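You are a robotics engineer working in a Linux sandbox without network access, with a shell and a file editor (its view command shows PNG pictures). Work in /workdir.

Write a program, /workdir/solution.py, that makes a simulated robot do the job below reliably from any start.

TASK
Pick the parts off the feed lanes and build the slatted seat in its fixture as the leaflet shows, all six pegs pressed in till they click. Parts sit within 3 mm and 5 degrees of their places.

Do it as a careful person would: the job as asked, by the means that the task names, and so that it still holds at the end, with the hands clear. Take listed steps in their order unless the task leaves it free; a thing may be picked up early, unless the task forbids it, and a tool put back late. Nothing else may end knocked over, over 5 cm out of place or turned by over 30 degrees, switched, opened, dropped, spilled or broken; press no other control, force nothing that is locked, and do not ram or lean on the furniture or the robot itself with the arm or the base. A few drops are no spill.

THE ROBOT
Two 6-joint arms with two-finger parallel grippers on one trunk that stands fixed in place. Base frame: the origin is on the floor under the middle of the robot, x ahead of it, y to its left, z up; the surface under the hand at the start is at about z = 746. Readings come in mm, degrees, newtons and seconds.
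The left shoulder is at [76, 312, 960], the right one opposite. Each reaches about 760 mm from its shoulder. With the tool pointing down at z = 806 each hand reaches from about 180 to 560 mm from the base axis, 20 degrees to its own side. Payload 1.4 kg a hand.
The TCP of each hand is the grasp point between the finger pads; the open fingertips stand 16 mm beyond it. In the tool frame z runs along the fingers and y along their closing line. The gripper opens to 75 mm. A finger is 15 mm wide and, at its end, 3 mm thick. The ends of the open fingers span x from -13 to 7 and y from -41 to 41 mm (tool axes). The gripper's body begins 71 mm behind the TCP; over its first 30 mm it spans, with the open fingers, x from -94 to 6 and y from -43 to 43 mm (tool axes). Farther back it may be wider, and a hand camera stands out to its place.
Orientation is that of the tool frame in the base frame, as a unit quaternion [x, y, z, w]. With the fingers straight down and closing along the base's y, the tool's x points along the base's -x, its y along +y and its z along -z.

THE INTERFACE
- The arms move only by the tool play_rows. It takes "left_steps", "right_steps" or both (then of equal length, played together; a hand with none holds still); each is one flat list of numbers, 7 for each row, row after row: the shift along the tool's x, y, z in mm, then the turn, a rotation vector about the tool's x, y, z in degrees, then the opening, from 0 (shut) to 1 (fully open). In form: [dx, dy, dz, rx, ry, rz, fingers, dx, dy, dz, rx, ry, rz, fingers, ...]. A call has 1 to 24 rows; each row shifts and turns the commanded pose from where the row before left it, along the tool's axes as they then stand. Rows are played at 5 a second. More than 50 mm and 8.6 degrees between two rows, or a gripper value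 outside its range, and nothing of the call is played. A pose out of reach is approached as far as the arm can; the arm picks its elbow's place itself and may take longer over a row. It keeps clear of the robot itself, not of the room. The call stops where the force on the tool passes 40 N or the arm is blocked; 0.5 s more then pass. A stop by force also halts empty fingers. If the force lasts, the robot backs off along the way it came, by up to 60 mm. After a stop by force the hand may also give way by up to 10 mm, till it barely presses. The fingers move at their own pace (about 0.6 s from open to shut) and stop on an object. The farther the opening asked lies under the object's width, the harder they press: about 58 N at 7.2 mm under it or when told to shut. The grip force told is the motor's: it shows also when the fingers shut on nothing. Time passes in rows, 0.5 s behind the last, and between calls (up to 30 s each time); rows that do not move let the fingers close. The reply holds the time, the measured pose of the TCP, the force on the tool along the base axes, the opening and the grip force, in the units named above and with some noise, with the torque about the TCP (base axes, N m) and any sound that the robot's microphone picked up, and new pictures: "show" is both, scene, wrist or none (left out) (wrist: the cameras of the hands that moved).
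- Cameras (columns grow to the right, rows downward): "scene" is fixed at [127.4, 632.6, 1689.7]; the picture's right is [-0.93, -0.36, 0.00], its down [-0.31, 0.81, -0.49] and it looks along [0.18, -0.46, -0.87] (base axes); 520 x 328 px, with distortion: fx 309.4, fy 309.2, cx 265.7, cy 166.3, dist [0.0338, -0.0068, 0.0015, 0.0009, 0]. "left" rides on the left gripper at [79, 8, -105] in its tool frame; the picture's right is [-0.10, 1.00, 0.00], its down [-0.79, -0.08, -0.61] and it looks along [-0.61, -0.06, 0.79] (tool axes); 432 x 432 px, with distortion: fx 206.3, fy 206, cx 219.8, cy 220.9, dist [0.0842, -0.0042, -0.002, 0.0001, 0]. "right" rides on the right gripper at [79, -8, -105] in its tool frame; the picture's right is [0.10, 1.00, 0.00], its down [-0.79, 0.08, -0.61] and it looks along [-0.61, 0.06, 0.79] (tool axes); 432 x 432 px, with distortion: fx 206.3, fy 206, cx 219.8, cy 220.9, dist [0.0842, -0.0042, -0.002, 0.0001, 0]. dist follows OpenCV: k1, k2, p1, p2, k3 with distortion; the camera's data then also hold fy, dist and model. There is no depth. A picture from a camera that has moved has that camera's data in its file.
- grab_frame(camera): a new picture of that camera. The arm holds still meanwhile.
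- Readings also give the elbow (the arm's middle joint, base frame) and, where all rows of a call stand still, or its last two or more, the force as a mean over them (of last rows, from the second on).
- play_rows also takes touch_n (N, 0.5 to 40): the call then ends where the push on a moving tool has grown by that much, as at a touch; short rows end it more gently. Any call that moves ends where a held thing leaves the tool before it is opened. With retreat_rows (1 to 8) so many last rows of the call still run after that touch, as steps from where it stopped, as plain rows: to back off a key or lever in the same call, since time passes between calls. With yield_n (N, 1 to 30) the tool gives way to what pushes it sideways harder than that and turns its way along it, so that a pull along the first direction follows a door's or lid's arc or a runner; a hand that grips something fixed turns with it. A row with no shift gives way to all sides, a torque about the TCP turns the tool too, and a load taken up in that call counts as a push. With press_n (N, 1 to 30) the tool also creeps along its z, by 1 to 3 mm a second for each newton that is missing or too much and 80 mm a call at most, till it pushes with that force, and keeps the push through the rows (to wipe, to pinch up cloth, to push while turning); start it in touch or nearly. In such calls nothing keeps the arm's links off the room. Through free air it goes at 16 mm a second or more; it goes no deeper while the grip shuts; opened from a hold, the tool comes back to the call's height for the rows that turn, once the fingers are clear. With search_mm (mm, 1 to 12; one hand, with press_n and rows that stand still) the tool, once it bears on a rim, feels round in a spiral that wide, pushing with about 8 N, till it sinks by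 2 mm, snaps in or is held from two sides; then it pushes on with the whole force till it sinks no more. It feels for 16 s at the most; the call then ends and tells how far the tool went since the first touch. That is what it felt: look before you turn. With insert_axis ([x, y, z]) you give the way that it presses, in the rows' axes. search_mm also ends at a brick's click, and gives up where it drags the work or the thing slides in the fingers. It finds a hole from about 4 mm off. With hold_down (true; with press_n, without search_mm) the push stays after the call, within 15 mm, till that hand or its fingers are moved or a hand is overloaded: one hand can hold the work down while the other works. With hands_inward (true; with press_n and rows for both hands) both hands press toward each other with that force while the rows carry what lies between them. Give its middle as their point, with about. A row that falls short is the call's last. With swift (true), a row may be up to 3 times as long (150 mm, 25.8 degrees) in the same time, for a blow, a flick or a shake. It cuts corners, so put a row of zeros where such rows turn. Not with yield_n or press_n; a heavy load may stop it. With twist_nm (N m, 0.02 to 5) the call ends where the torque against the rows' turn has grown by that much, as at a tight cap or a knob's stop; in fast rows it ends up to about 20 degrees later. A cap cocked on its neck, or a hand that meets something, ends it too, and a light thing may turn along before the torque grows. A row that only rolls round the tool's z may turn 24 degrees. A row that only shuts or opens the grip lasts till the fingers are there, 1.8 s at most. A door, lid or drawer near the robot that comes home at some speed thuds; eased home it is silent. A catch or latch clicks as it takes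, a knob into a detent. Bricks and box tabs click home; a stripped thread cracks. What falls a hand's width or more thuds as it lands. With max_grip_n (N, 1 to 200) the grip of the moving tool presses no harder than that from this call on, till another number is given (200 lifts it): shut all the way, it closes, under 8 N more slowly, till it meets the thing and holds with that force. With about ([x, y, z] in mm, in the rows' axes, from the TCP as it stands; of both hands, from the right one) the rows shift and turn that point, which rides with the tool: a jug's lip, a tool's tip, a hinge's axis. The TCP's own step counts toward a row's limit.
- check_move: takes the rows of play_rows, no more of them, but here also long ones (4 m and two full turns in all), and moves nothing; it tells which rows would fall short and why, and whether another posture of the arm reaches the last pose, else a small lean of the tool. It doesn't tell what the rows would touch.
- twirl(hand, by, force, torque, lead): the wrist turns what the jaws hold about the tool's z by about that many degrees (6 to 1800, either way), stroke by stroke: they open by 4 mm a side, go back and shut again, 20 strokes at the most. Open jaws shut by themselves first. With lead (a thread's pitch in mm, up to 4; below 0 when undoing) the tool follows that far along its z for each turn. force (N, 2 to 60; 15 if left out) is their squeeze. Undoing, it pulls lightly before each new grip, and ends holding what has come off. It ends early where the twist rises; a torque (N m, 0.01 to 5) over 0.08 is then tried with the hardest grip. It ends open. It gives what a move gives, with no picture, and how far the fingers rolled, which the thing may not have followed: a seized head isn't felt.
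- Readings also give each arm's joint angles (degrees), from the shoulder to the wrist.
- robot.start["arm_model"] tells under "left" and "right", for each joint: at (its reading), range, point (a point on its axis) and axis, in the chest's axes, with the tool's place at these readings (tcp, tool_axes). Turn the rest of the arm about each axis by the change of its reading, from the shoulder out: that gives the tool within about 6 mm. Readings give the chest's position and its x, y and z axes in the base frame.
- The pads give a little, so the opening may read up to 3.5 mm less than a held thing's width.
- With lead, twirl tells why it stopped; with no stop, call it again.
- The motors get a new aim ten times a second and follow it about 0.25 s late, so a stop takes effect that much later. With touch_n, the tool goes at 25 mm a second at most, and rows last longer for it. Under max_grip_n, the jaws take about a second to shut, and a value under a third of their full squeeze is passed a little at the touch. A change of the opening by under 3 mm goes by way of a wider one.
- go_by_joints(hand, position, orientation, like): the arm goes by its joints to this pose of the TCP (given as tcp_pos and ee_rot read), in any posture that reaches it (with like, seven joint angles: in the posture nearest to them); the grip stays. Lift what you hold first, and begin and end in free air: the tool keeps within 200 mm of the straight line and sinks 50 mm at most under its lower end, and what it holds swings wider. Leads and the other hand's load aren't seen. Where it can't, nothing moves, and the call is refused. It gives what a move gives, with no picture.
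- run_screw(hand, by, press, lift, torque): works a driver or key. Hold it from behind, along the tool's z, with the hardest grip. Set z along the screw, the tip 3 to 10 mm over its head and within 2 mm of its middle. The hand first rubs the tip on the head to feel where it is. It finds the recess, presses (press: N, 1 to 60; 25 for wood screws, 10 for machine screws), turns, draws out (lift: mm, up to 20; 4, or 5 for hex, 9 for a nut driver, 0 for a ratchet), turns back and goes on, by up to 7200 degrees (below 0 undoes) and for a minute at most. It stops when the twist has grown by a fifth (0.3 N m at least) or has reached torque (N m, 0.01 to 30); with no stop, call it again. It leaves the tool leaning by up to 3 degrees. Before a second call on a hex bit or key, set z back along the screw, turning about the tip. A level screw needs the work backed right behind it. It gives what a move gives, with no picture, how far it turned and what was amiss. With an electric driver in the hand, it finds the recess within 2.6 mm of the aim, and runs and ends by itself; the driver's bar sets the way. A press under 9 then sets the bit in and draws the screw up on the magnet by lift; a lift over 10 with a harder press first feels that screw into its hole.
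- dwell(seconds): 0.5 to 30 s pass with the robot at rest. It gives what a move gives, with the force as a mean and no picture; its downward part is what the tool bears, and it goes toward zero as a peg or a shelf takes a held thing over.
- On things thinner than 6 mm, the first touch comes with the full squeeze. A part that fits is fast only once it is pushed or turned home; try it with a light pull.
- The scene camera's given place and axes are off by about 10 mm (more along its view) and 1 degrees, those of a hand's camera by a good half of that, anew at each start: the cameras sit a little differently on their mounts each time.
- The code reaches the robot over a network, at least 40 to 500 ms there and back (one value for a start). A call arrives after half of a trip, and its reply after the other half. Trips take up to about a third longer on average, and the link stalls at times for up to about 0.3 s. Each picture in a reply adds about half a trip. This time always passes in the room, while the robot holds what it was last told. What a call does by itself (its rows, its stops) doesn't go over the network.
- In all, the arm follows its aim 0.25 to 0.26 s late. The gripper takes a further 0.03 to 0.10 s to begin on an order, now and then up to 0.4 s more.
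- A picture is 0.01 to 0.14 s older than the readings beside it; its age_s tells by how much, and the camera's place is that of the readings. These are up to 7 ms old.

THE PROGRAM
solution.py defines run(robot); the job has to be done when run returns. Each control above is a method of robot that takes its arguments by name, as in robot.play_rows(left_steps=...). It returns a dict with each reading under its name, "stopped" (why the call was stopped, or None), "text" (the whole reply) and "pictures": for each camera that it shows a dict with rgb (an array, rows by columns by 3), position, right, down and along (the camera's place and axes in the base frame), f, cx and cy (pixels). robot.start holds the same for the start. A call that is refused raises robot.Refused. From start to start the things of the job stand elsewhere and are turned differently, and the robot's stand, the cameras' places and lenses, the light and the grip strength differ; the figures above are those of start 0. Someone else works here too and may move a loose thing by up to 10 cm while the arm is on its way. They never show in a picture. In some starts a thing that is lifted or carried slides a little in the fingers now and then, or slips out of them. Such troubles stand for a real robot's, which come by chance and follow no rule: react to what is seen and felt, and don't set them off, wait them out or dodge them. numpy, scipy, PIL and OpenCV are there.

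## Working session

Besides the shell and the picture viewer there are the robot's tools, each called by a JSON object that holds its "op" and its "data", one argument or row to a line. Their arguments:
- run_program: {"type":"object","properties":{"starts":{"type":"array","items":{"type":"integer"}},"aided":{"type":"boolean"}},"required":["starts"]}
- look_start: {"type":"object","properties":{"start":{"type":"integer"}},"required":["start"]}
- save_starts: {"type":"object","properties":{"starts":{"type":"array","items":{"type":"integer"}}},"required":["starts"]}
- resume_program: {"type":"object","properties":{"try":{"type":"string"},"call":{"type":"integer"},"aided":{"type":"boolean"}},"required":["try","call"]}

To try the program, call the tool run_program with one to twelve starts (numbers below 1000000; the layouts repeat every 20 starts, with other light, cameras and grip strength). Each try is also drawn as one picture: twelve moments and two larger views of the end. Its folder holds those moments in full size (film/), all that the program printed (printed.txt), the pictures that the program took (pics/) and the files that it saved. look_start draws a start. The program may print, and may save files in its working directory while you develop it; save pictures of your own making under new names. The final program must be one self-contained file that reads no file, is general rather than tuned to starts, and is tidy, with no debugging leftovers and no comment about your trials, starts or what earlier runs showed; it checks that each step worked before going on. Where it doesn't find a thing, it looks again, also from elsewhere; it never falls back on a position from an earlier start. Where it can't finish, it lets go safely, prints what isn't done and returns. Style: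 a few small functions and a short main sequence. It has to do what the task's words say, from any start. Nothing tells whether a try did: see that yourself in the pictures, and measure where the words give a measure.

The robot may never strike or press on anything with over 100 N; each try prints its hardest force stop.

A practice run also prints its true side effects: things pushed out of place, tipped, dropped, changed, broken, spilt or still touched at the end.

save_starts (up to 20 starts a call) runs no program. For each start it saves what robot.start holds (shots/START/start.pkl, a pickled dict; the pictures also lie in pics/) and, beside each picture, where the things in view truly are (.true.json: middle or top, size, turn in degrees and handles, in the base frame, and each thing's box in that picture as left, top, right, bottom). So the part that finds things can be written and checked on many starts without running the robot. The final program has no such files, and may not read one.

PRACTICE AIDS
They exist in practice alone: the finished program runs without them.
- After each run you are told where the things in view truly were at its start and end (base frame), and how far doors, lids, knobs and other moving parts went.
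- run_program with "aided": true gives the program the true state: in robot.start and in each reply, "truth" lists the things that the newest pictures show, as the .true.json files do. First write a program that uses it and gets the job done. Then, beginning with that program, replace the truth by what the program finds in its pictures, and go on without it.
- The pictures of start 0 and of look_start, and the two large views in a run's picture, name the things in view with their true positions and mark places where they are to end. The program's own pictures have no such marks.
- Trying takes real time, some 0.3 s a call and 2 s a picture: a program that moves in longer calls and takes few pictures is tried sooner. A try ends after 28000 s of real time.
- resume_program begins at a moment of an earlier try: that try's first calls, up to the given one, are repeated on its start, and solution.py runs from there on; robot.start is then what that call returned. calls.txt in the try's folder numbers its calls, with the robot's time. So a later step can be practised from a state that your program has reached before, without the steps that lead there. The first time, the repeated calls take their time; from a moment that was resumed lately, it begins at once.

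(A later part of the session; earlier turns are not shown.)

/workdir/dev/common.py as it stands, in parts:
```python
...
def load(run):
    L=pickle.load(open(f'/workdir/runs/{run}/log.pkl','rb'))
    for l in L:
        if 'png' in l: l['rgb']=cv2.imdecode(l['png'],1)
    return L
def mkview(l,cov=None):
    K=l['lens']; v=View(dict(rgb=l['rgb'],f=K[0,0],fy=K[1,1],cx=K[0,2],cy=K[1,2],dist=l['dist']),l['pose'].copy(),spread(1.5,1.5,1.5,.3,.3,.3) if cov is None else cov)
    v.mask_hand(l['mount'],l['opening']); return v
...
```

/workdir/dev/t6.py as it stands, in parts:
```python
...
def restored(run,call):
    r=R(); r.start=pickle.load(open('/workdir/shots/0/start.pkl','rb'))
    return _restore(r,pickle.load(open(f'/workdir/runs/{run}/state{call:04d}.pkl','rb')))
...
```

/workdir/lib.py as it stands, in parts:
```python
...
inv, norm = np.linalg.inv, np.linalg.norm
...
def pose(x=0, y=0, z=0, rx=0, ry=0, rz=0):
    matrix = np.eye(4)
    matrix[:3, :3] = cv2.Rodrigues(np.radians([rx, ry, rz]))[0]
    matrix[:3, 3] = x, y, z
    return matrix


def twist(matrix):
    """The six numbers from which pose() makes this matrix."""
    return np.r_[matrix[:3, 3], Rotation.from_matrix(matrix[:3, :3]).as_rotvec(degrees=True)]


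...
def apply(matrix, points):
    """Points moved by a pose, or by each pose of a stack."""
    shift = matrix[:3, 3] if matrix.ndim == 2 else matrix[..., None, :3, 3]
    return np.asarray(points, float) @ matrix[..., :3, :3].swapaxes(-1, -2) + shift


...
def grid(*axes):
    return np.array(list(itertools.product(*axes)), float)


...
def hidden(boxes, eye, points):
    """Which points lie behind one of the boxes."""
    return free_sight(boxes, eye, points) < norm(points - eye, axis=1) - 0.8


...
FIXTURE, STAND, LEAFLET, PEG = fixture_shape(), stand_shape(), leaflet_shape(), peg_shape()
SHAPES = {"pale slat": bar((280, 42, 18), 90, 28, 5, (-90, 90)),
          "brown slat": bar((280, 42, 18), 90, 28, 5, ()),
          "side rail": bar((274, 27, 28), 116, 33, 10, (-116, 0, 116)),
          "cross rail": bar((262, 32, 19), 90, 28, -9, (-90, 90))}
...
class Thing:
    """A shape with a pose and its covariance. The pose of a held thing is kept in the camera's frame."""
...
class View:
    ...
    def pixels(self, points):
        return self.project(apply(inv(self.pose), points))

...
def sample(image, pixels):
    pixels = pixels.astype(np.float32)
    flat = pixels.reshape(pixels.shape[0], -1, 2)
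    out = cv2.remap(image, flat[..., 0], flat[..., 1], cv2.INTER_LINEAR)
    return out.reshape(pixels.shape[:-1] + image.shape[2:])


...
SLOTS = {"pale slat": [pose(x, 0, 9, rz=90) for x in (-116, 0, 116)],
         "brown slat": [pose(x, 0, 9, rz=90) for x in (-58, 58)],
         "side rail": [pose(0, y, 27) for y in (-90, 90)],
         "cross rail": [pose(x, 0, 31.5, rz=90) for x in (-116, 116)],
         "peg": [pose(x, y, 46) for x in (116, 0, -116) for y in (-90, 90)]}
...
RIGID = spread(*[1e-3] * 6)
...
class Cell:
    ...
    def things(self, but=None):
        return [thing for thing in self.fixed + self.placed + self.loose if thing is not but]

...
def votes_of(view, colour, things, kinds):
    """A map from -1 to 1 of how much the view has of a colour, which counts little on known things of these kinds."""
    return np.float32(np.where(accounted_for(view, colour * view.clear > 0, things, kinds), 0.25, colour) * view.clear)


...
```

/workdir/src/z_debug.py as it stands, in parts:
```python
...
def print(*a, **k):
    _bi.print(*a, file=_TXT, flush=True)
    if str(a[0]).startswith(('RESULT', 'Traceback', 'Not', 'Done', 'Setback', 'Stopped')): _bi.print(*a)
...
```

View /workdir/v/a.png

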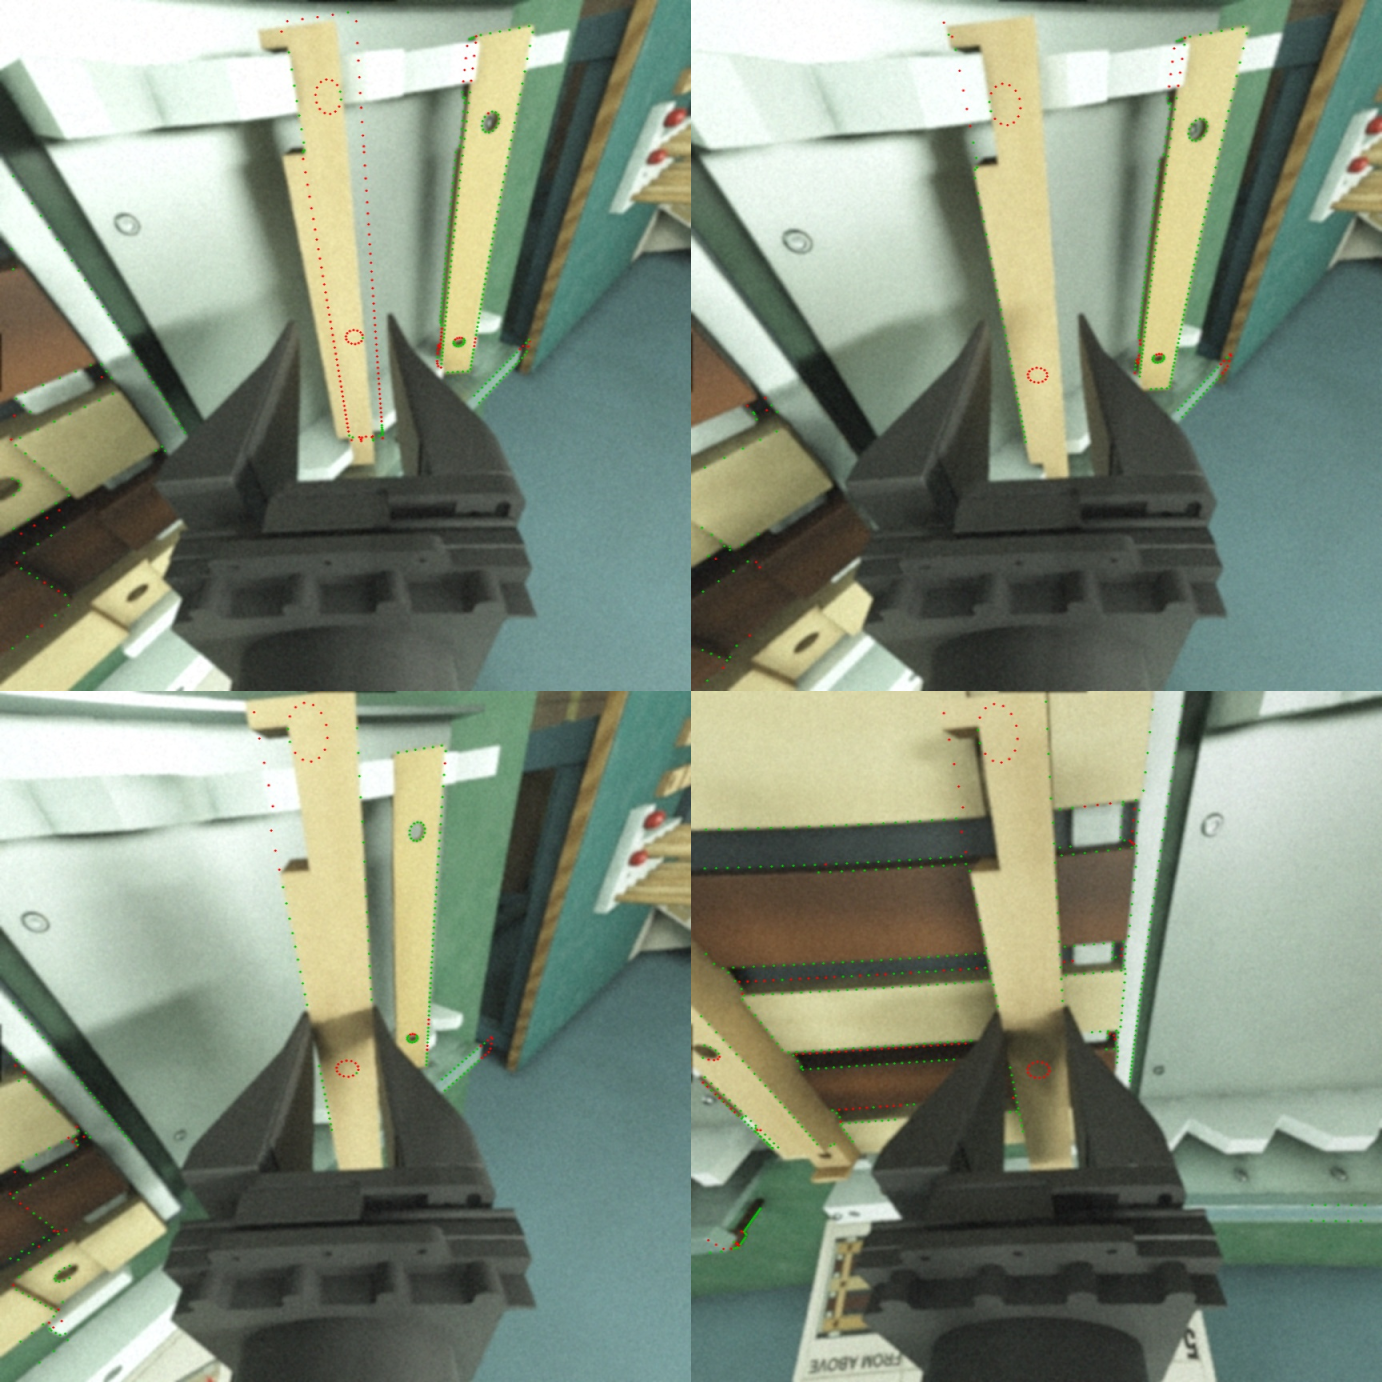

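```bash
cd /workdir/dev; python3 - <<'EOF'
from common import *
L=load('030_start107')
for l in L:
    if 28<=l['n']<=42:
        print(l['n'],l['arm'],l['call'],twist(l['pose']@inv(l['mount']))[:3].round(),[(t['centre'],t.get('tilt')) for t in l['truth'] if 'side' in t['name']])
EOF
cd ..; sed -n '/checkpoint 123 /,/checkpoint 176 /p' runs/030_start107/trace.txt | grep -v "^  bear" | cut -c1-260 | head -30
```

```text
28 right 94 [ -37. -285.   74.] [([430.0, 317.0, 789.0], 45), ([430.0, -150.0, 789.0], 45)]
29 right 105 [ -41. -265.  129.] [([430.0, 317.0, 789.0], 45), ([430.0, -150.0, 789.0], 45)]
30 right 109 [ -1. -40.  72.] [([430.0, 317.0, 789.0], 45), ([430.0, -150.0, 789.0], 45)]
31 right 113 [  1. -39.  52.] [([430.0, 317.0, 789.0], 45), ([430.0, -150.0, 789.0], 45)]
32 right 123 [ -1. -40. 105.] [([430.0, 317.0, 789.0], 45), ([430.0, -150.0, 789.0], 45)]
33 left 128 [ 40. 436. 101.] [([430.0, 317.0, 789.0], 45), ([430.0, -150.0, 789.0], 45)]
34 left 130 [ 39. 453.  73.] [([430.0, 317.0, 789.0], 45), ([430.0, -150.0, 789.0], 45)]
35 left 141 [ 36. 471. 126.] [([430.0, 317.0, 789.0], 45), ([430.0, -150.0, 789.0], 45)]
36 left 145 [111.  39.  72.] [([432.0, 311.0, 782.0], 135), ([430.0, -150.0, 789.0], 45)]
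37 left 149 [115.  40.  53.] [([432.0, 311.0, 782.0], 135), ([430.0, -150.0, 789.0], 45)]
38 left 176 [119.  35. 104.] [([432.0, 311.0, 782.0], 135), ([430.0, -150.0, 789.0], 45)]
39 right 181 [ -47. -443.   94.] [([432.0, 311.0, 782.0], 135), ([430.0, -150.0, 789.0], 45)]
40 right 183 [ -42. -423.   64.] [([432.0, 311.0, 782.0], 135), ([430.0, -150.0, 789.0], 45)]
41 right 194 [ -41. -399.  124.] [([432.0, 311.0, 782.0], 135), ([430.0, -150.0, 789.0], 45)]
42 right 200 [ 58. -40.  68.] [([432.0, 311.0, 782.0], 135), ([430.0, -150.0, 789.0], 45)]
== checkpoint 123 pale slat rt=393
plan [17.42] left [  0.02 479.54  40.89  45.17  -0.25  -0.36] [116.   0.  90.] [  0.   0. -38.   0.  10.] 3.7
    settled 1 [ 1.52  0.08  0.88 -0.09  0.07  0.01]
  look33 left t=226.7 rt=404 cpu=47 c=128 innov [ 1.  -1.2  1.1 -0.1 -0.1  0.1] st0.72/9 cr0.85/80 si0.44/9 br0.84/54 pa0.95/123 le0.96/100
    settled 1 [1.53 1.21 0.22 0.1  0.31 0.02]
  look34 left t=228.4 rt=407 cpu=47 c=130 innov [-0.9  0.7 -0.5 -0.2 -0.1  0.1] cr0.97/59 br0.80/27 pa0.87/99 le0.96/100
    settled 3 [-0.5  -1.17 -0.78  0.16 -0.27 -0.27]
    settled 3 [-0.28  0.01 -0.28 -0.05 -0.16 -0.01]
at grasp [ 0.28 -0.01  0.28  0.05  0.16  0.01]
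opening 41.8
  refind pale slat [11.68 -1.72 -0.92 -1.45 -8.94  3.19] 0.54 0.39 
  look35 left t=239.3 rt=422 cpu=48 c=141 innov [-0.1 -0.2 -0.2 -0.  -0.1  0.1] st1.00/6 cr0.97/106 br0.78/43 le0.96/100 pe0.83/6 pa*0.77/47
in hand [ 0.21 -0.25 -1.    2.33 -0.32 -0.07]
    settled 2 [ 0.21 -0.14 -0.93 -0.02 -0.08  0.18]
  refind pale slat [-0.73 -0.04  1.46 -2.07  2.6  -0.59] 0.52 0.61 
  look36 left t=247.6 rt=440 cpu=48 c=145 innov [ 1.2  2.  -0.5  0.3 -0.2  0.1] fi0.66/86 st1.00/66 pa0.66/140 cr0.86/7 si0.13/30 br0.98/17 le0.96/100 pe0.49/61 pe0.91/74 pa*0.72/50
    settled 3 [-0.28  2.26  1.   -0.29 -0.14  0.09]
  refind pale slat [-0.61 -0.22 -0.22 -1.82  0.8  -0.41] 0.58 0.58 
  look37 left t=251.2 rt=447 cpu=49 c=149 innov [-0.4  1.6  1.4 -0.1  0.1 -0.1] fi0.74/64 st1.00/59 pa0.69/116 si0.51/23 br0.61/18 le0.96/100 pe0.66/48 pe0.93/70 pa*0.81/52
    settled 3 [-0.7   0.48  0.7  -0.07  0.17 -0.24]
hover [-0.67  1.09 14.74 -0.07 -0.2  -0.22]
down [-1.33  1.23  4.67 -0.3   0.06 -0.08] [-2.8  1.   1.3]
relaxed [-1.34 -1.19  0.2   2.88  0.67  0.27] [ 2.7 -0.1  1. ]
  moved [ 1.45 -2.23 -3.9   0.87  0.28 -0.06]
  look38 left t=285.7 rt=520 cpu=50 c=176 innov [-0.2  1.3  0.3 -0.  -0.2 -0.2] fi0.75/191 st1.00/69 pa0.69/8 pa0.64/151 pa0.84/76 si0.21/54 br0.41/22 le0.96/100 pe0.42/51 pe0.89/38 pe0.92/84
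seen [-1.4   0.23 -0.34  2.71 -1.16  0.11] 0.6674836601307189
  refind pale slat [ 1.82 -0.14 -3.35  6.4  -0.24 -0.07] 0.69 0.69 
placed pale slat [0. 0. 0. 0. 0. 0.] 0.6674836601307189 true [116.   0.   9.] yaw 90.0 tilt 0
== checkpoint 176 brown slat rt=522
```

```bash
cd /workdir; grep -v "settled" runs/030_start114/trace.txt | sed -n '/^part/p;/checkpoint 84 /,/checkpoint 198 /p' | cut -c1-220 | head -70
```

```text
part cross rail 0.9 0.9 [  -0.11 -329.96   37.43   45.72   -0.06   -0.08] -334.3290127692031
part pale slat 0.86 0.9 [  -0.24 -258.95   40.51   45.59   -0.13   -0.03] -267.2156911428989
part side rail 0.85 0.87 [  -0.17 -200.83   40.39   46.18    0.25   -0.07] -200.07588657325965
part brown slat 0.79 0.87 [  -0.13 -393.57   39.87   46.16   -0.24    0.02] -401.6253344178527
part side rail 0.87 0.88 [  0.01 266.99  39.97  45.43   0.2    0.01] 267.4915408045047
part cross rail 0.87 0.9 [  0.07 406.65  37.22  45.75  -0.05   0.04] 402.2897719982292
part pale slat 0.84 0.89 [ -0.18 208.66  40.47  45.68  -0.09   0.03] 200.42984765467452
part brown slat 0.82 0.85 [  0.21 342.9   39.72  46.17  -0.3    0.15] 334.85308733357573
part pale slat 0.72 0.83 [ -0.14 478.04  41.26  44.89  -0.09  -0.03] 469.51894793481955
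== checkpoint 84 pale slat rt=216
plan [13.4  16.31] right [   0.18 -258.88   40.39   45.48   -0.03   -0.13] [-116.    0.   90.] [ 0.  0. 38.  0. 10.] 5.4
  look27 right t=158.7 rt=233 cpu=32 c=90 innov [ 0.4  0.2 -0.6 -0.1  0.5  0.1] fi0.62/343 st0.94/84 pa0.85/230 cr0.92/85 pa0.91/114 si0.90/106 br0.91/33 si0.91/155 cr0.15/13 br0.91/33 pa1.00/14 le0.97/100 pe0.93/90 pe0.
  look28 right t=160.8 rt=241 cpu=33 c=92 innov [-0.5  0.1 -1.  -0.1 -0.   0.2] fi0.60/297 st0.87/60 pa0.83/211 cr0.92/72 pa0.85/125 si0.92/62 br1.00/7 si0.88/114 br0.88/20 le0.97/100 pe0.92/92 pe1.00/74 pe0.92/27
at grasp [0.47 0.28 1.36 0.11 0.12 0.11]
opening 42.8
  refind pale slat [ 0.59 -1.1  -2.47 -1.85  0.73  0.05] 0.67 0.71 
  look29 right t=171.8 rt=261 cpu=35 c=102 innov [-0.1  0.3 -0.2 -0.1  0.  -0. ] fi0.62/344 st0.82/90 pa0.86/207 cr0.97/109 br1.00/8 si0.91/193 cr0.88/25 br0.87/47 pa0.86/41 le0.97/100 pe0.95/94 pe0.66/14 pe0.88/48 pe0.8
in hand [-0.46 -0.31  0.21  1.49 -0.45 -0.23]
Setback: practice drop of the pale slat.
== checkpoint 106 setback rt=273
  look30 right t=191.1 rt=288 cpu=36 c=110 innov [-0.8  0.1 -0.8 -0.1 -0.1  0.1] fi0.71/402 st0.97/120 pa0.88/154 cr0.99/214 si0.94/102 br0.99/147 le0.97/100 pe0.94/95 pe0.85/94 pe1.00/27 pe0.85/67 pe0.76/40
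  look31 right t=193.9 rt=297 cpu=37 c=112 innov [-0.2  0.1  0.   0.  -0.1  0.1] fi0.67/488 st0.99/103 pa0.81/240 cr0.98/184 si0.96/229 br0.93/183 si0.52/14 le0.97/100 pe0.98/97 pe0.89/62 pe0.84/79 pe0.81/41
  look32 right t=197.3 rt=303 cpu=37 c=114 innov [-0.6  0.4  0.9  0.  -0.1  0. ] fi0.78/480 st0.95/104 pa0.81/245 si0.95/223 si0.82/175 cr0.95/13 br0.85/77 le0.97/100 pe0.81/46 pe0.91/92
  look33 right t=205.7 rt=330 cpu=43 c=116 innov [ 1.1  0.6 -0.4 -0.2  0.3 -0. ] fi1.00/13 st0.99/116 le0.97/100 pe0.83/87 pe0.81/75 pe0.79/83 pe0.90/46
  look34 right t=208.7 rt=333 cpu=44 c=118 innov [ 0.3 -0.4 -0.1 -0.1 -0.  -0. ] fi0.21/12 st0.95/91 cr1.00/14 si0.90/45 br1.00/8 le0.97/100 pe0.84/75 pe0.99/24
  look35 right t=214.4 rt=339 cpu=44 c=120 innov [-0.2 -0.  -0.5  0.1 -0.1 -0.2] st1.00/22 cr0.94/99 si0.76/61 br1.00/12 le0.97/100 pe0.84/56
  look36 left t=221.9 rt=346 cpu=45 c=123 innov [ 1.9  0.2 -0.4  0.3 -0.2 -0.2] fi0.97/228 st0.90/39 pa1.00/21 si0.98/152 cr0.98/191 br0.94/229 pa0.91/187 le0.97/100 pe0.97/73
  look37 left t=224.5 rt=350 cpu=45 c=125 innov [ 0.5  0.4  0.5 -0.1  0.  -0.1] fi0.88/251 st0.90/73 pa0.97/122 si0.93/248 cr0.97/92 br0.95/174 pa0.96/103 le0.97/100 pe0.91/34 pe0.78/29
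  look38 left t=227.3 rt=353 cpu=46 c=127 innov [ 0.2  1.   0.7 -0.1  0.1 -0.1] fi0.82/505 st0.96/126 pa0.88/247 si1.00/46 si0.93/106 cr0.93/28 br0.91/50 pa0.22/8 le0.97/100 pe0.98/93 pe0.89/18 pe0.96/47 pe0.99/43
  look39 left t=234.1 rt=363 cpu=49 c=129 innov [-0.7 -0.7  0.5 -0.1 -0.1 -0. ] fi0.92/61 st0.99/131 le0.97/100 pe0.87/88 pe0.95/66 pe0.88/90 pe0.90/48
  look40 left t=237.0 rt=366 cpu=50 c=131 innov [-0.5 -0.7  0.1  0.1  0.1 -0. ] fi0.54/29 st0.91/106 si0.75/53 br0.91/25 le0.97/100 pe0.93/91 pe0.85/77
  look41 left t=242.6 rt=372 cpu=50 c=133 innov [ 0.3 -0.4  1.2  0.2  0.2  0.1] st1.00/19 si0.81/85 cr0.93/14 br0.94/47 pa1.00/9 le0.97/100 pe0.94/77
stray pale slat [18, 5, 67, 42, 73, 84, 16, -2] (array([  -1.5 ,  367.85,   23.7 ,    1.09, -107.63,  143.91]), np.float64(0.69))
  look42 left t=265.0 rt=432 cpu=67 c=135 innov [-0.3 -0.6  0.2  0.2 -0.3 -0.1] fi0.33/26 st0.86/110 si0.89/114 cr0.95/94 br0.98/104 pa0.90/110 le0.97/100 pe0.91/84
  look43 left t=270.1 rt=439 cpu=68 c=137 innov [-0.2 -0.3 -0.   0.2 -0.3 -0.1] fi0.93/280 st1.00/18 pa0.77/77 si0.98/132 cr0.98/141 br0.97/193 pa0.93/152 le0.97/100 pe0.83/48
stray pale slat [66, 80, 69, 56, 76, 86, 53, 13] (array([   0.15,  340.29,   16.37,   -1.36,  -25.16, -178.13]), np.float64(0.62))
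! stray pale slat [   0.15  340.29   16.37   -1.36  -25.16 -178.13] 0.62453271844321 true [  0. 343.  41.] yaw 0.0 tilt 45
stock [-1, 0, 0, 0, 0]
  look44 right t=290.8 rt=480 cpu=84 c=140 innov [-0.7  0.1 -0.6 -0.2 -0.   0.1] fi0.71/412 st0.97/119 pa0.82/153 cr0.99/164 si0.95/169 br0.96/150 le0.97/100 pe0.98/95 pe0.93/92 pe1.00/39 pe0.89/70 pe0.79/43
  look45 right t=293.3 rt=484 cpu=85 c=142 innov [-0.3 -0.1  0.  -0.  -0.1  0.1] fi0.57/514 st0.92/124 pa0.81/231 cr0.98/185 si0.96/234 br0.89/128 si0.36/19 le0.97/100 pe0.97/97 pe0.89/73 pe0.97/81 pe0.83/48
  look46 right t=296.4 rt=488 cpu=86 c=144 innov [-0.5  1.1  0.3 -0.  -0.1  0. ] fi0.76/518 st0.96/113 pa0.83/229 si0.95/160 si0.77/156 cr0.76/9 br0.82/103 le0.97/100 pe0.95/53 pe0.88/16 pe0.86/59 pe1.00/22
  look47 right t=303.9 rt=499 cpu=90 c=146 innov [ 1.  -0.   0.1  0.   0.3 -0.1] st1.00/82 le0.97/100 pe0.98/13 pe0.85/47
  look48 right t=306.8 rt=503 cpu=90 c=148 innov [ 0.4  0.4 -0.8 -0.3  0.  -0.1] st0.95/89 le0.97/100 pe0.82/85 pe0.92/24
  look49 right t=312.4 rt=508 cpu=90 c=150 innov [-0.3 -0.   0.3  0.1 -0.1 -0. ] st1.00/24 cr0.67/10 si0.83/29 le0.97/100 pe0.55/24 pe0.94/69
  look50 left t=320.1 rt=517 cpu=91 c=153 innov [ 1.2  0.  -0.2  0.2 -0.  -0.1] fi0.95/182 st0.96/46 si0.97/163 cr0.99/204 br1.00/169 pa0.91/161 le0.97/100 pe0.92/12
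  look51 left t=322.5 rt=521 cpu=91 c=155 innov [ 0.4  0.5  0.3 -0.   0.  -0.1] fi0.88/315 st0.86/84 pa0.96/96 si0.96/234 cr0.90/137 br0.93/147 pa0.95/151 le0.97/100 pe0.95/79 pe0.95/63 pe0.92/72
  look52 left t=325.3 rt=525 cpu=92 c=157 innov [-0.1  0.7  0.3 -0.1  0.2 -0. ] fi0.88/479 st0.95/122 pa0.85/219 si1.00/7 si0.96/92 cr0.79/33 br0.96/55 pa0.46/23 le0.97/100 pe0.98/84 pe0.94/67 pe0.84/32 pe0.69/13 pe1.00/
  look53 left t=332.3 rt=537 cpu=96 c=159 innov [-1.   0.9  0.4 -0.1 -0.  -0.1] st0.99/117 le0.97/100 pe0.91/42 pe0.82/17 pe0.84/49
  look54 left t=334.8 rt=541 cpu=97 c=161 innov [ 0.3 -0.5 -0.2 -0.1  0.1 -0. ] fi0.97/8 st0.91/97 le0.97/100 pe0.90/91 pe0.91/69
  look55 left t=340.4 rt=549 cpu=97 c=163 innov [ 0.1 -0.2  0.7  0.1  0.1  0. ] st1.00/18 si0.84/70 br0.91/13 pa1.00/11 le0.97/100 pe0.98/14 pe0.83/41
stray pale slat [30, 20, 186, -33, 62, 72, 127, 135] (array([   0.39,  343.77,   40.79, -134.1 ,   -0.03,    0.54]), np.float64(0.72))
  look56 left t=361.2 rt=587 cpu=113 c=165 innov [-0.4 -0.5 -0.   0.1 -0.3  0. ] fi0.89/283 st1.00/15 pa0.81/91 si0.97/133 cr0.95/106 br0.98/190 pa0.91/152 le0.97/100 pe0.86/79
  look57 left t=366.1 rt=593 cpu=113 c=167 innov [ 1.3 -0.6 -0.2  0.1  0.  -0.2] fi0.72/65 st0.84/123 si0.99/113 cr0.98/93 br0.98/105 pa0.86/93 le0.97/100 pe0.94/64 pe0.72/86
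stray pale slat [55, 59, 119, 91, 61, 44, 24, 28] (array([ -0.2 , 344.37,  25.27,   0.03, 169.39, -60.49]), np.float64(0.63))
! stray pale slat [ -0.2  344.37  25.27   0.03 169.39 -60.49] 0.6322945521698984 true [  0. 343.  41.] yaw 0.0 tilt 45
stock [-1, 0, 0, 0, 0]
  look58 right t=390.3 rt=638 cpu=131 c=170 innov [-1.   0.  -0.9 -0.1 -0.   0.1] fi0.70/358 st0.97/114 pa0.90/156 cr0.98/193 si0.97/160 br0.98/160 le0.97/100 pe0.95/96 pe0.83/95 pe0.97/37 pe0.87/66 pe0.76/40
  look59 right t=393.2 rt=642 cpu=132 c=172 innov [ 0.  -0.1 -0.2  0.  -0.1  0.1] fi0.66/531 st0.98/107 pa0.83/240 cr0.99/133 si0.96/184 br0.95/195 si0.34/14 le0.97/100 pe0.96/96 pe0.78/57 pe0.92/80 pe0.78/42
  look60 right t=396.4 rt=648 cpu=133 c=174 innov [-0.3 -0.2  0.5 -0.  -0.1  0. ] fi0.76/540 st1.00/100 pa0.88/228 cr0.93/30 si0.95/202 si0.90/170 br0.65/73 le0.97/100 pe0.94/37 pe0.91/93
  look61 right t=403.9 rt=659 cpu=136 c=176 innov [ 1.  -0.2 -0.7 -0.1  0.1 -0. ] fi0.98/70 st0.99/117 si0.88/62 le0.97/100 pe0.89/93 pe0.86/82 pe0.91/88 pe0.92/16 pe0.84/49
  look62 right t=406.7 rt=662 cpu=137 c=178 innov [-0.   0.  -0.3 -0.   0.  -0. ] st0.87/94 cr0.98/50 si0.93/49 br0.99/50 le0.97/100 pe0.84/25 pe0.98/23
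  look63 right t=412.5 rt=668 cpu=137 c=180 innov [ 0.   0.2 -0.1  0.1 -0.1  0. ] st0.78/40 cr0.95/105 si0.69/8 br0.98/62 le0.97/100 pe0.87/47
  look64 left t=419.9 rt=676 cpu=138 c=183 innov [ 0.2 -0.4 -0.5  0.2 -0.1 -0.1] fi0.91/256 st0.78/24 pa0.90/74 si0.96/172 cr0.98/137 br0.96/217 pa0.94/120 le0.97/100
  look65 left t=422.2 rt=679 cpu=138 c=185 innov [ 0.4  0.3  0.9 -0.2  0.1 -0.1] fi0.90/165 st0.83/63 pa0.98/135 si0.93/217 cr0.99/86 br0.88/123 pa0.97/105 le0.97/100 pe0.94/61 pe0.38/8
  look66 left t=425.0 rt=684 cpu=139 c=187 innov [ 0.4  0.3  0.7 -0.2  0.1 -0.1] fi0.78/572 st0.96/117 pa0.87/246 si1.00/46 si0.95/179 cr0.90/25 br0.98/48 le0.97/100 pe0.98/92 pe0.91/33 pe0.88/12
  look67 left t=433.1 rt=701 cpu=144 c=189 innov [-0.4  0.2 -0.4 -0.1 -0.   0. ] fi0.97/93 st1.00/132 si0.91/51 le0.97/100 pe0.93/88 pe0.98/87 pe0.91/90 pe0.64/66
  look68 left t=436.0 rt=706 cpu=144 c=191 innov [-0.1 -0.9  0.2  0.   0.  -0. ] fi0.14/21 st0.93/111 si0.84/80 cr0.97/54 br0.98/63 pa1.00/17 le0.97/100 pe0.98/86 pe0.78/87
  look69 left t=441.8 rt=713 cpu=145 c=193 innov [ 0.3 -0.3  0.4  0.3  0.1  0.2] st0.50/42 si0.96/77 cr0.99/41 br0.92/95 pa0.75/12 le0.97/100 pe0.85/74
stray pale slat [-10, -17, -79, -83, -38, -53, 36, 46] (array([  1.11, 354.62,  14.84, 140.18,   1.17,  -0.55]), np.float64(0.79))
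  look70 left t=462.7 rt=755 cpu=161 c=195 innov [-0.3 -0.1 -0.2  0.1 -0.2  0. ] fi0.95/293 st1.00/18 pa0.78/81 si0.97/136 cr0.96/122 br0.97/191 pa0.91/163 le0.97/100 pe0.89/9 pe0.84/49
```

```bash
cd /workdir; cat dev/stray.py; cat > dev/s2.py <<'EOF'
from t6 import *
run,call,a,b=sys.argv[1],int(sys.argv[2]),int(sys.argv[3]),int(sys.argv[4])
cell=restored(run,call); L=[l for l in load(run) if a<=l['n']<=b]; ims=[]
for l in L:
    v=mkview(l); votes=votes_of(v,np.where(v.wooden,1,-1),cell.things(),[*SLOTS,'leaflet'])
    im=v.rgb[...,::-1].astype('u1').copy(); m=im.copy(); m[votes>.9]=(0,0,255); m[abs(votes-.25)<.01]=(0,255,0)
    ims.append(cv2.addWeighted(im,.5,m,.5,0))
ims+=[ims[0]*0]*(-len(ims)%4)
cv2.imwrite('/workdir/v/a.png',np.vstack([np.hstack(ims[k:k+4]) for k in range(0,len(ims),4)]))
EOF
cd dev; python3 s2.py 030_start114 106 30 41
```

```text
from common import *
import time,re
SH={**SHAPES,'fixture':FIXTURE,'peg':PEG,'stand':STAND,'leaflet':LEAFLET}
X0=lambda s:430 if s%20 in (7,9,11,12,14,15,19) else 380 if s%20 in(1,13) else 330
def desc(p): return f"c={p[:3,3].round(1)} yaw={np.degrees(np.arctan2(p[1,0],p[0,0]))%180:.1f} pitch={np.degrees(np.arcsin(p[2,0])):.1f} tilt={np.degrees(np.arccos(p[2,2])):.0f}"
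def case(s,n0,kind):
    L={l['n']:l for l in load(f'028_start{s}')}
    things=[Thing(k,SH[k],p,RIGID) for k,p,h,_ in L[n0-1]['things'] if not h]
    views=[mkview(L[n]) for n in range(n0,n0+10)]
    return L,things,views
if __name__=='__main__':
  for s,n0,kind in ((56,35,'pale slat'),(47,87,'cross rail'),(59,49,'pale slat')):
    L,things,views=case(s,n0,kind)
    if s==59: views.append(mkview(L[47]))if 0 else 0
    for seed in range(2):
      t=time.time(); p=spot_stray(kind,views,things,np.random.default_rng(seed)); print(s,desc(p.pose),merit(p),time.time()-t)
```

View /workdir/v/a.png

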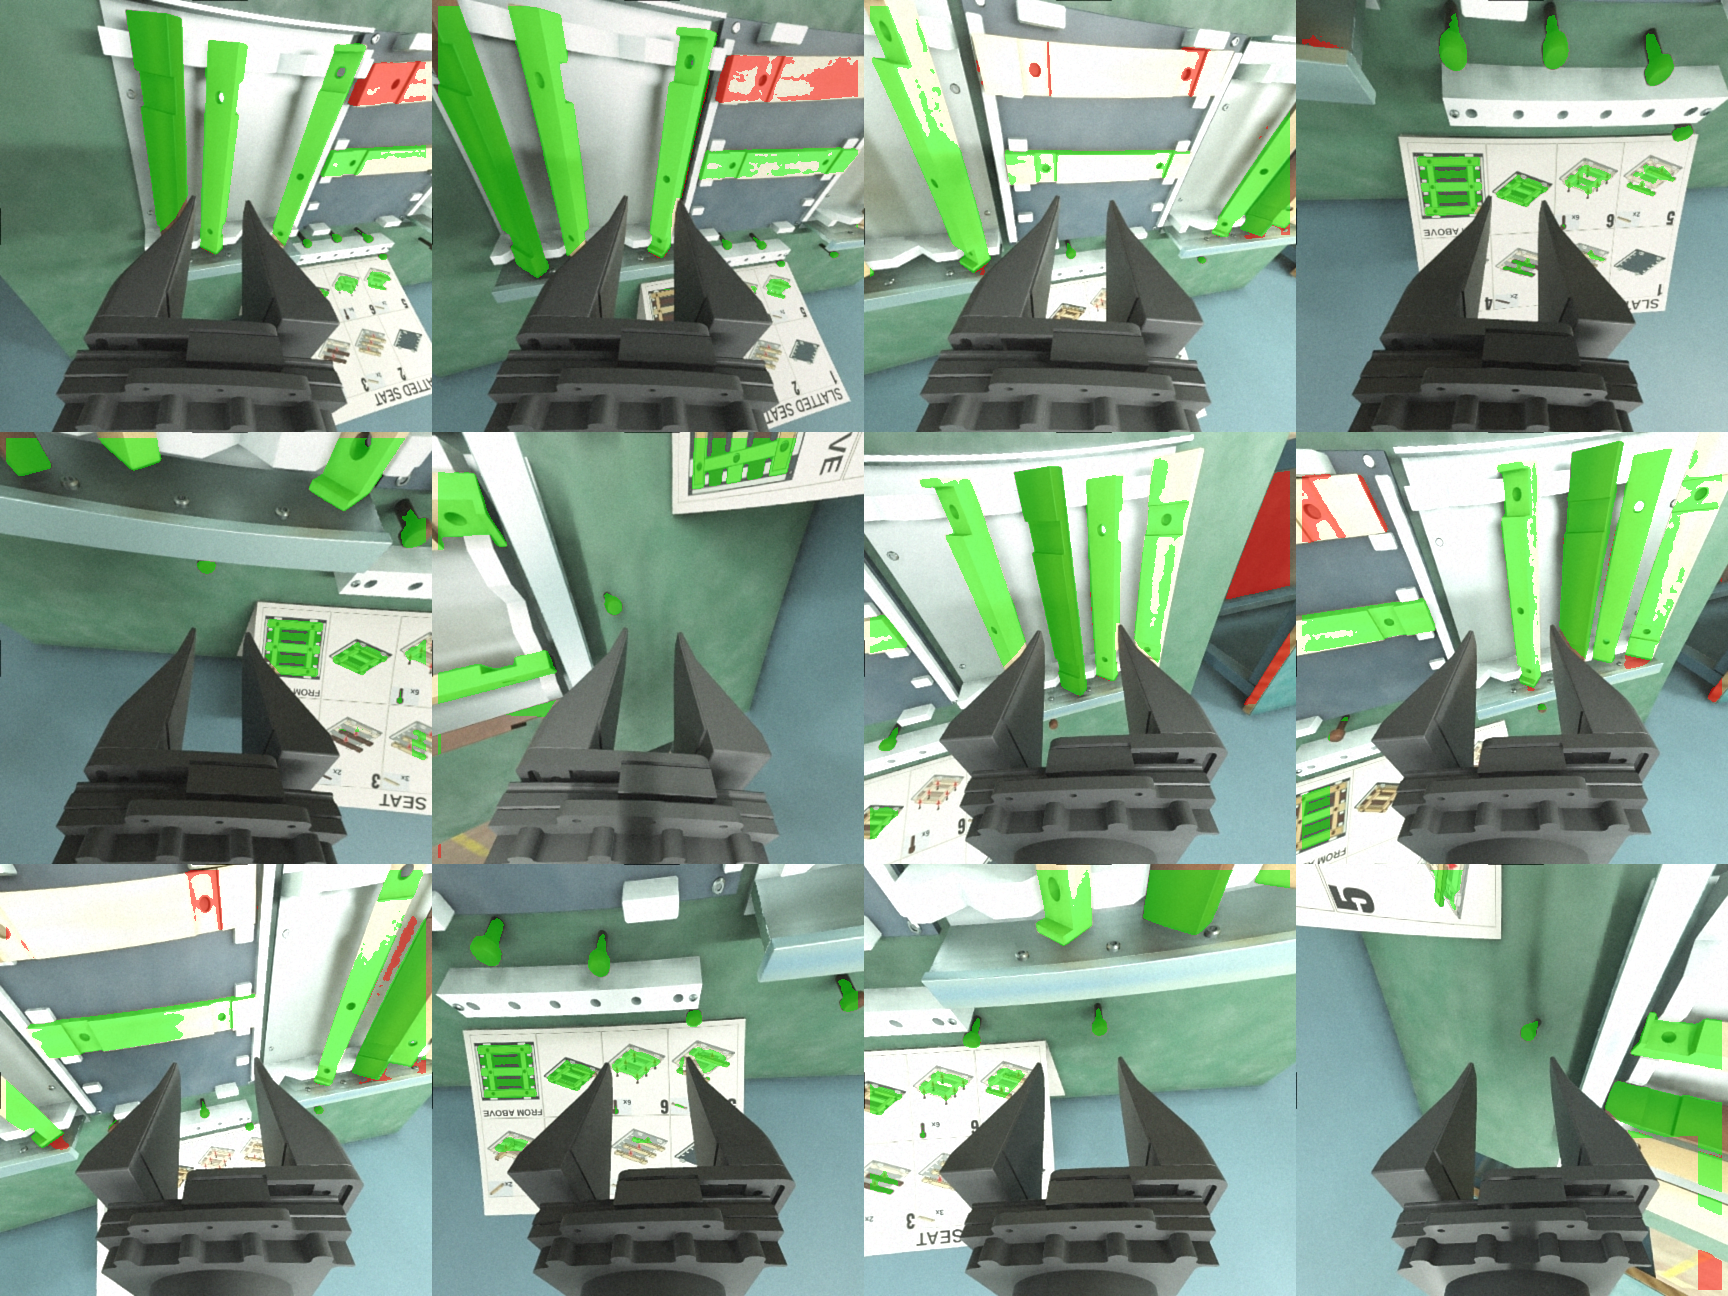

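```bash
cd /workdir/dev; cat > s3.py <<'EOF'
from common import *
import glob
SH={**SHAPES,'fixture':FIXTURE,'peg':PEG,'stand':STAND,'leaflet':LEAFLET}
for run in sorted(glob.glob('/workdir/runs/030_*')+glob.glob('/workdir/runs/028_*')):
    run=run.split('/')[-1]; L=load(run); W=[];F=[];N=[]
    for l in L[20:120:3]:
        v=mkview(l); th=[Thing(k,SH[k],p,RIGID) for k,p,h,_ in l['things'] if not h]
        g=v.rgb[-30:,150:-150].mean((0,1))
        def take(pts):
            px=v.pixels(pts)[None]; ok=(sample(v.clear,px)[0]>.9)&(apply(inv(v.pose),pts)[:,2]>30)
            for t in th: ok&=~hidden(t.shape.boxes,apply(inv(t.pose),v.pose[:3,3]),apply(inv(t.pose),pts))
            return np.c_[sample(v.smooth,px)[0][ok],sample(v.wooden.astype('f4'),px)[0][ok],np.tile(g,(ok.sum(),1))]
        if any(h for k,p,h,_ in l['things']): continue
        for t in th:
            if t.kind in('pale slat','side rail','cross rail'): W.append(take(apply(t.pose,grid(range(-65,66,10),(-7,7),[t.shape.size[2]/2+.5]))))
        F.append(take(grid((-87,-29,29,87),(-123,123),[9])))
        N.append(take(grid(range(-90,91,30),np.r_[-400:-190:30,200:480:30],[-3])))
    W,F,N=map(np.vstack,(W,F,N)); br=lambda a:a[a[:,0]>=np.percentile(a[:,0],75)]
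    print(run,'wood',f'{W[:,3].mean():.2f}',np.median(br(W)[:,:3],0).round(),'blocks',f'{F[:,3].mean():.2f}',np.median(br(F)[:,:3],0).round(),'lane',f'{N[:,3].mean():.2f}',np.median(br(N)[:,:3],0).round(),'grip',W[:,4:].mean(0).round())
EOF
python3 s3.py
```

```text
028_start40 wood 0.90 [237. 221. 164.] blocks 0.03 [236. 239. 223.] lane 0.02 [201. 210. 200.] grip [63. 66. 60.]
028_start44 wood 1.00 [214. 199. 151.] blocks 0.02 [251. 253. 245.] lane 0.26 [194. 193. 168.] grip [58. 61. 55.]
028_start47 wood 0.98 [251. 241. 198.] blocks 0.05 [255. 255. 255.] lane 0.08 [233. 247. 235.] grip [70. 75. 71.]
028_start48 wood 1.00 [234. 236. 205.] blocks 0.18 [253. 254. 255.] lane 0.28 [190. 207. 202.] grip [64. 70. 70.]
028_start51 wood 1.00 [233. 233. 207.] blocks 0.04 [227. 241. 246.] lane 0.12 [198. 213. 210.] grip [59. 64. 65.]
028_start52 wood 0.75 [255. 255. 239.] blocks 0.13 [254. 255. 255.] lane 0.15 [217. 227. 221.] grip [64. 69. 66.]
028_start53 wood 0.94 [208. 206. 175.] blocks 0.00 [233. 241. 240.] lane 0.35 [188. 192. 170.] grip [61. 67. 68.]
028_start55 wood 1.00 [246. 247. 215.] blocks 0.01 [231. 248. 248.] lane 0.11 [202. 222. 216.] grip [62. 69. 67.]
028_start56 wood 0.93 [242. 230. 197.] blocks 0.00 [254. 255. 254.] lane 0.46 [229. 219. 181.] grip [74. 78. 76.]
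028_start57 wood 0.97 [234. 223. 176.] blocks 0.05 [215. 223. 207.] lane 0.14 [195. 198. 183.] grip [70. 73. 67.]
028_start58 wood 0.97 [245. 246. 214.] blocks 0.07 [215. 228. 225.] lane 0.05 [202. 227. 220.] grip [64. 73. 71.]
028_start59 wood 0.96 [236. 236. 217.] blocks 0.18 [243. 252. 251.] lane 0.20 [210. 216. 210.] grip [72. 79. 77.]
030_start101 wood 0.84 [255. 255. 217.] blocks 0.00 [255. 255. 255.] lane 0.05 [240. 253. 240.] grip [81. 84. 79.]
030_start102 wood 0.98 [221. 224. 194.] blocks 0.05 [231. 244. 239.] lane 0.06 [201. 211. 203.] grip [57. 61. 59.]
030_start103 wood 0.99 [198. 189. 151.] blocks 0.02 [205. 216. 209.] lane 0.12 [170. 179. 169.] grip [58. 61. 58.]
030_start104 wood 1.00 [229. 219. 184.] blocks 0.01 [239. 250. 242.] lane 0.04 [187. 200. 189.] grip [60. 63. 60.]
030_start105 wood 0.97 [251. 248. 213.] blocks 0.00 [254. 255. 255.] lane 0.10 [198. 212. 203.] grip [60. 64. 62.]
030_start107 wood 0.80 [255. 255. 217.] blocks 0.03 [254. 255. 254.] lane 0.14 [202. 215. 193.] grip [71. 75. 67.]
030_start110 wood 1.00 [223. 218. 173.] blocks 0.03 [221. 237. 235.] lane 0.07 [157. 180. 170.] grip [54. 59. 57.]
030_start112 wood 0.92 [249. 250. 219.] blocks 0.06 [237. 248. 244.] lane 0.04 [195. 210. 197.] grip [61. 68. 64.]
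030_start114 wood 0.77 [255. 254. 223.] blocks 0.02 [255. 255. 253.] lane 0.04 [232. 244. 236.] grip [75. 79. 75.]
030_start116 wood 1.00 [218. 218. 188.] blocks 0.01 [221. 239. 242.] lane 0.17 [148. 172. 170.] grip [57. 64. 65.]
030_start117 wood 0.95 [203. 209. 193.] blocks 0.04 [205. 223. 232.] lane 0.12 [176. 197. 201.] grip [49. 55. 57.]
030_start119 wood 1.00 [225. 224. 199.] blocks 0.03 [227. 238. 235.] lane 0.05 [172. 192. 191.] grip [56. 62. 62.]
```

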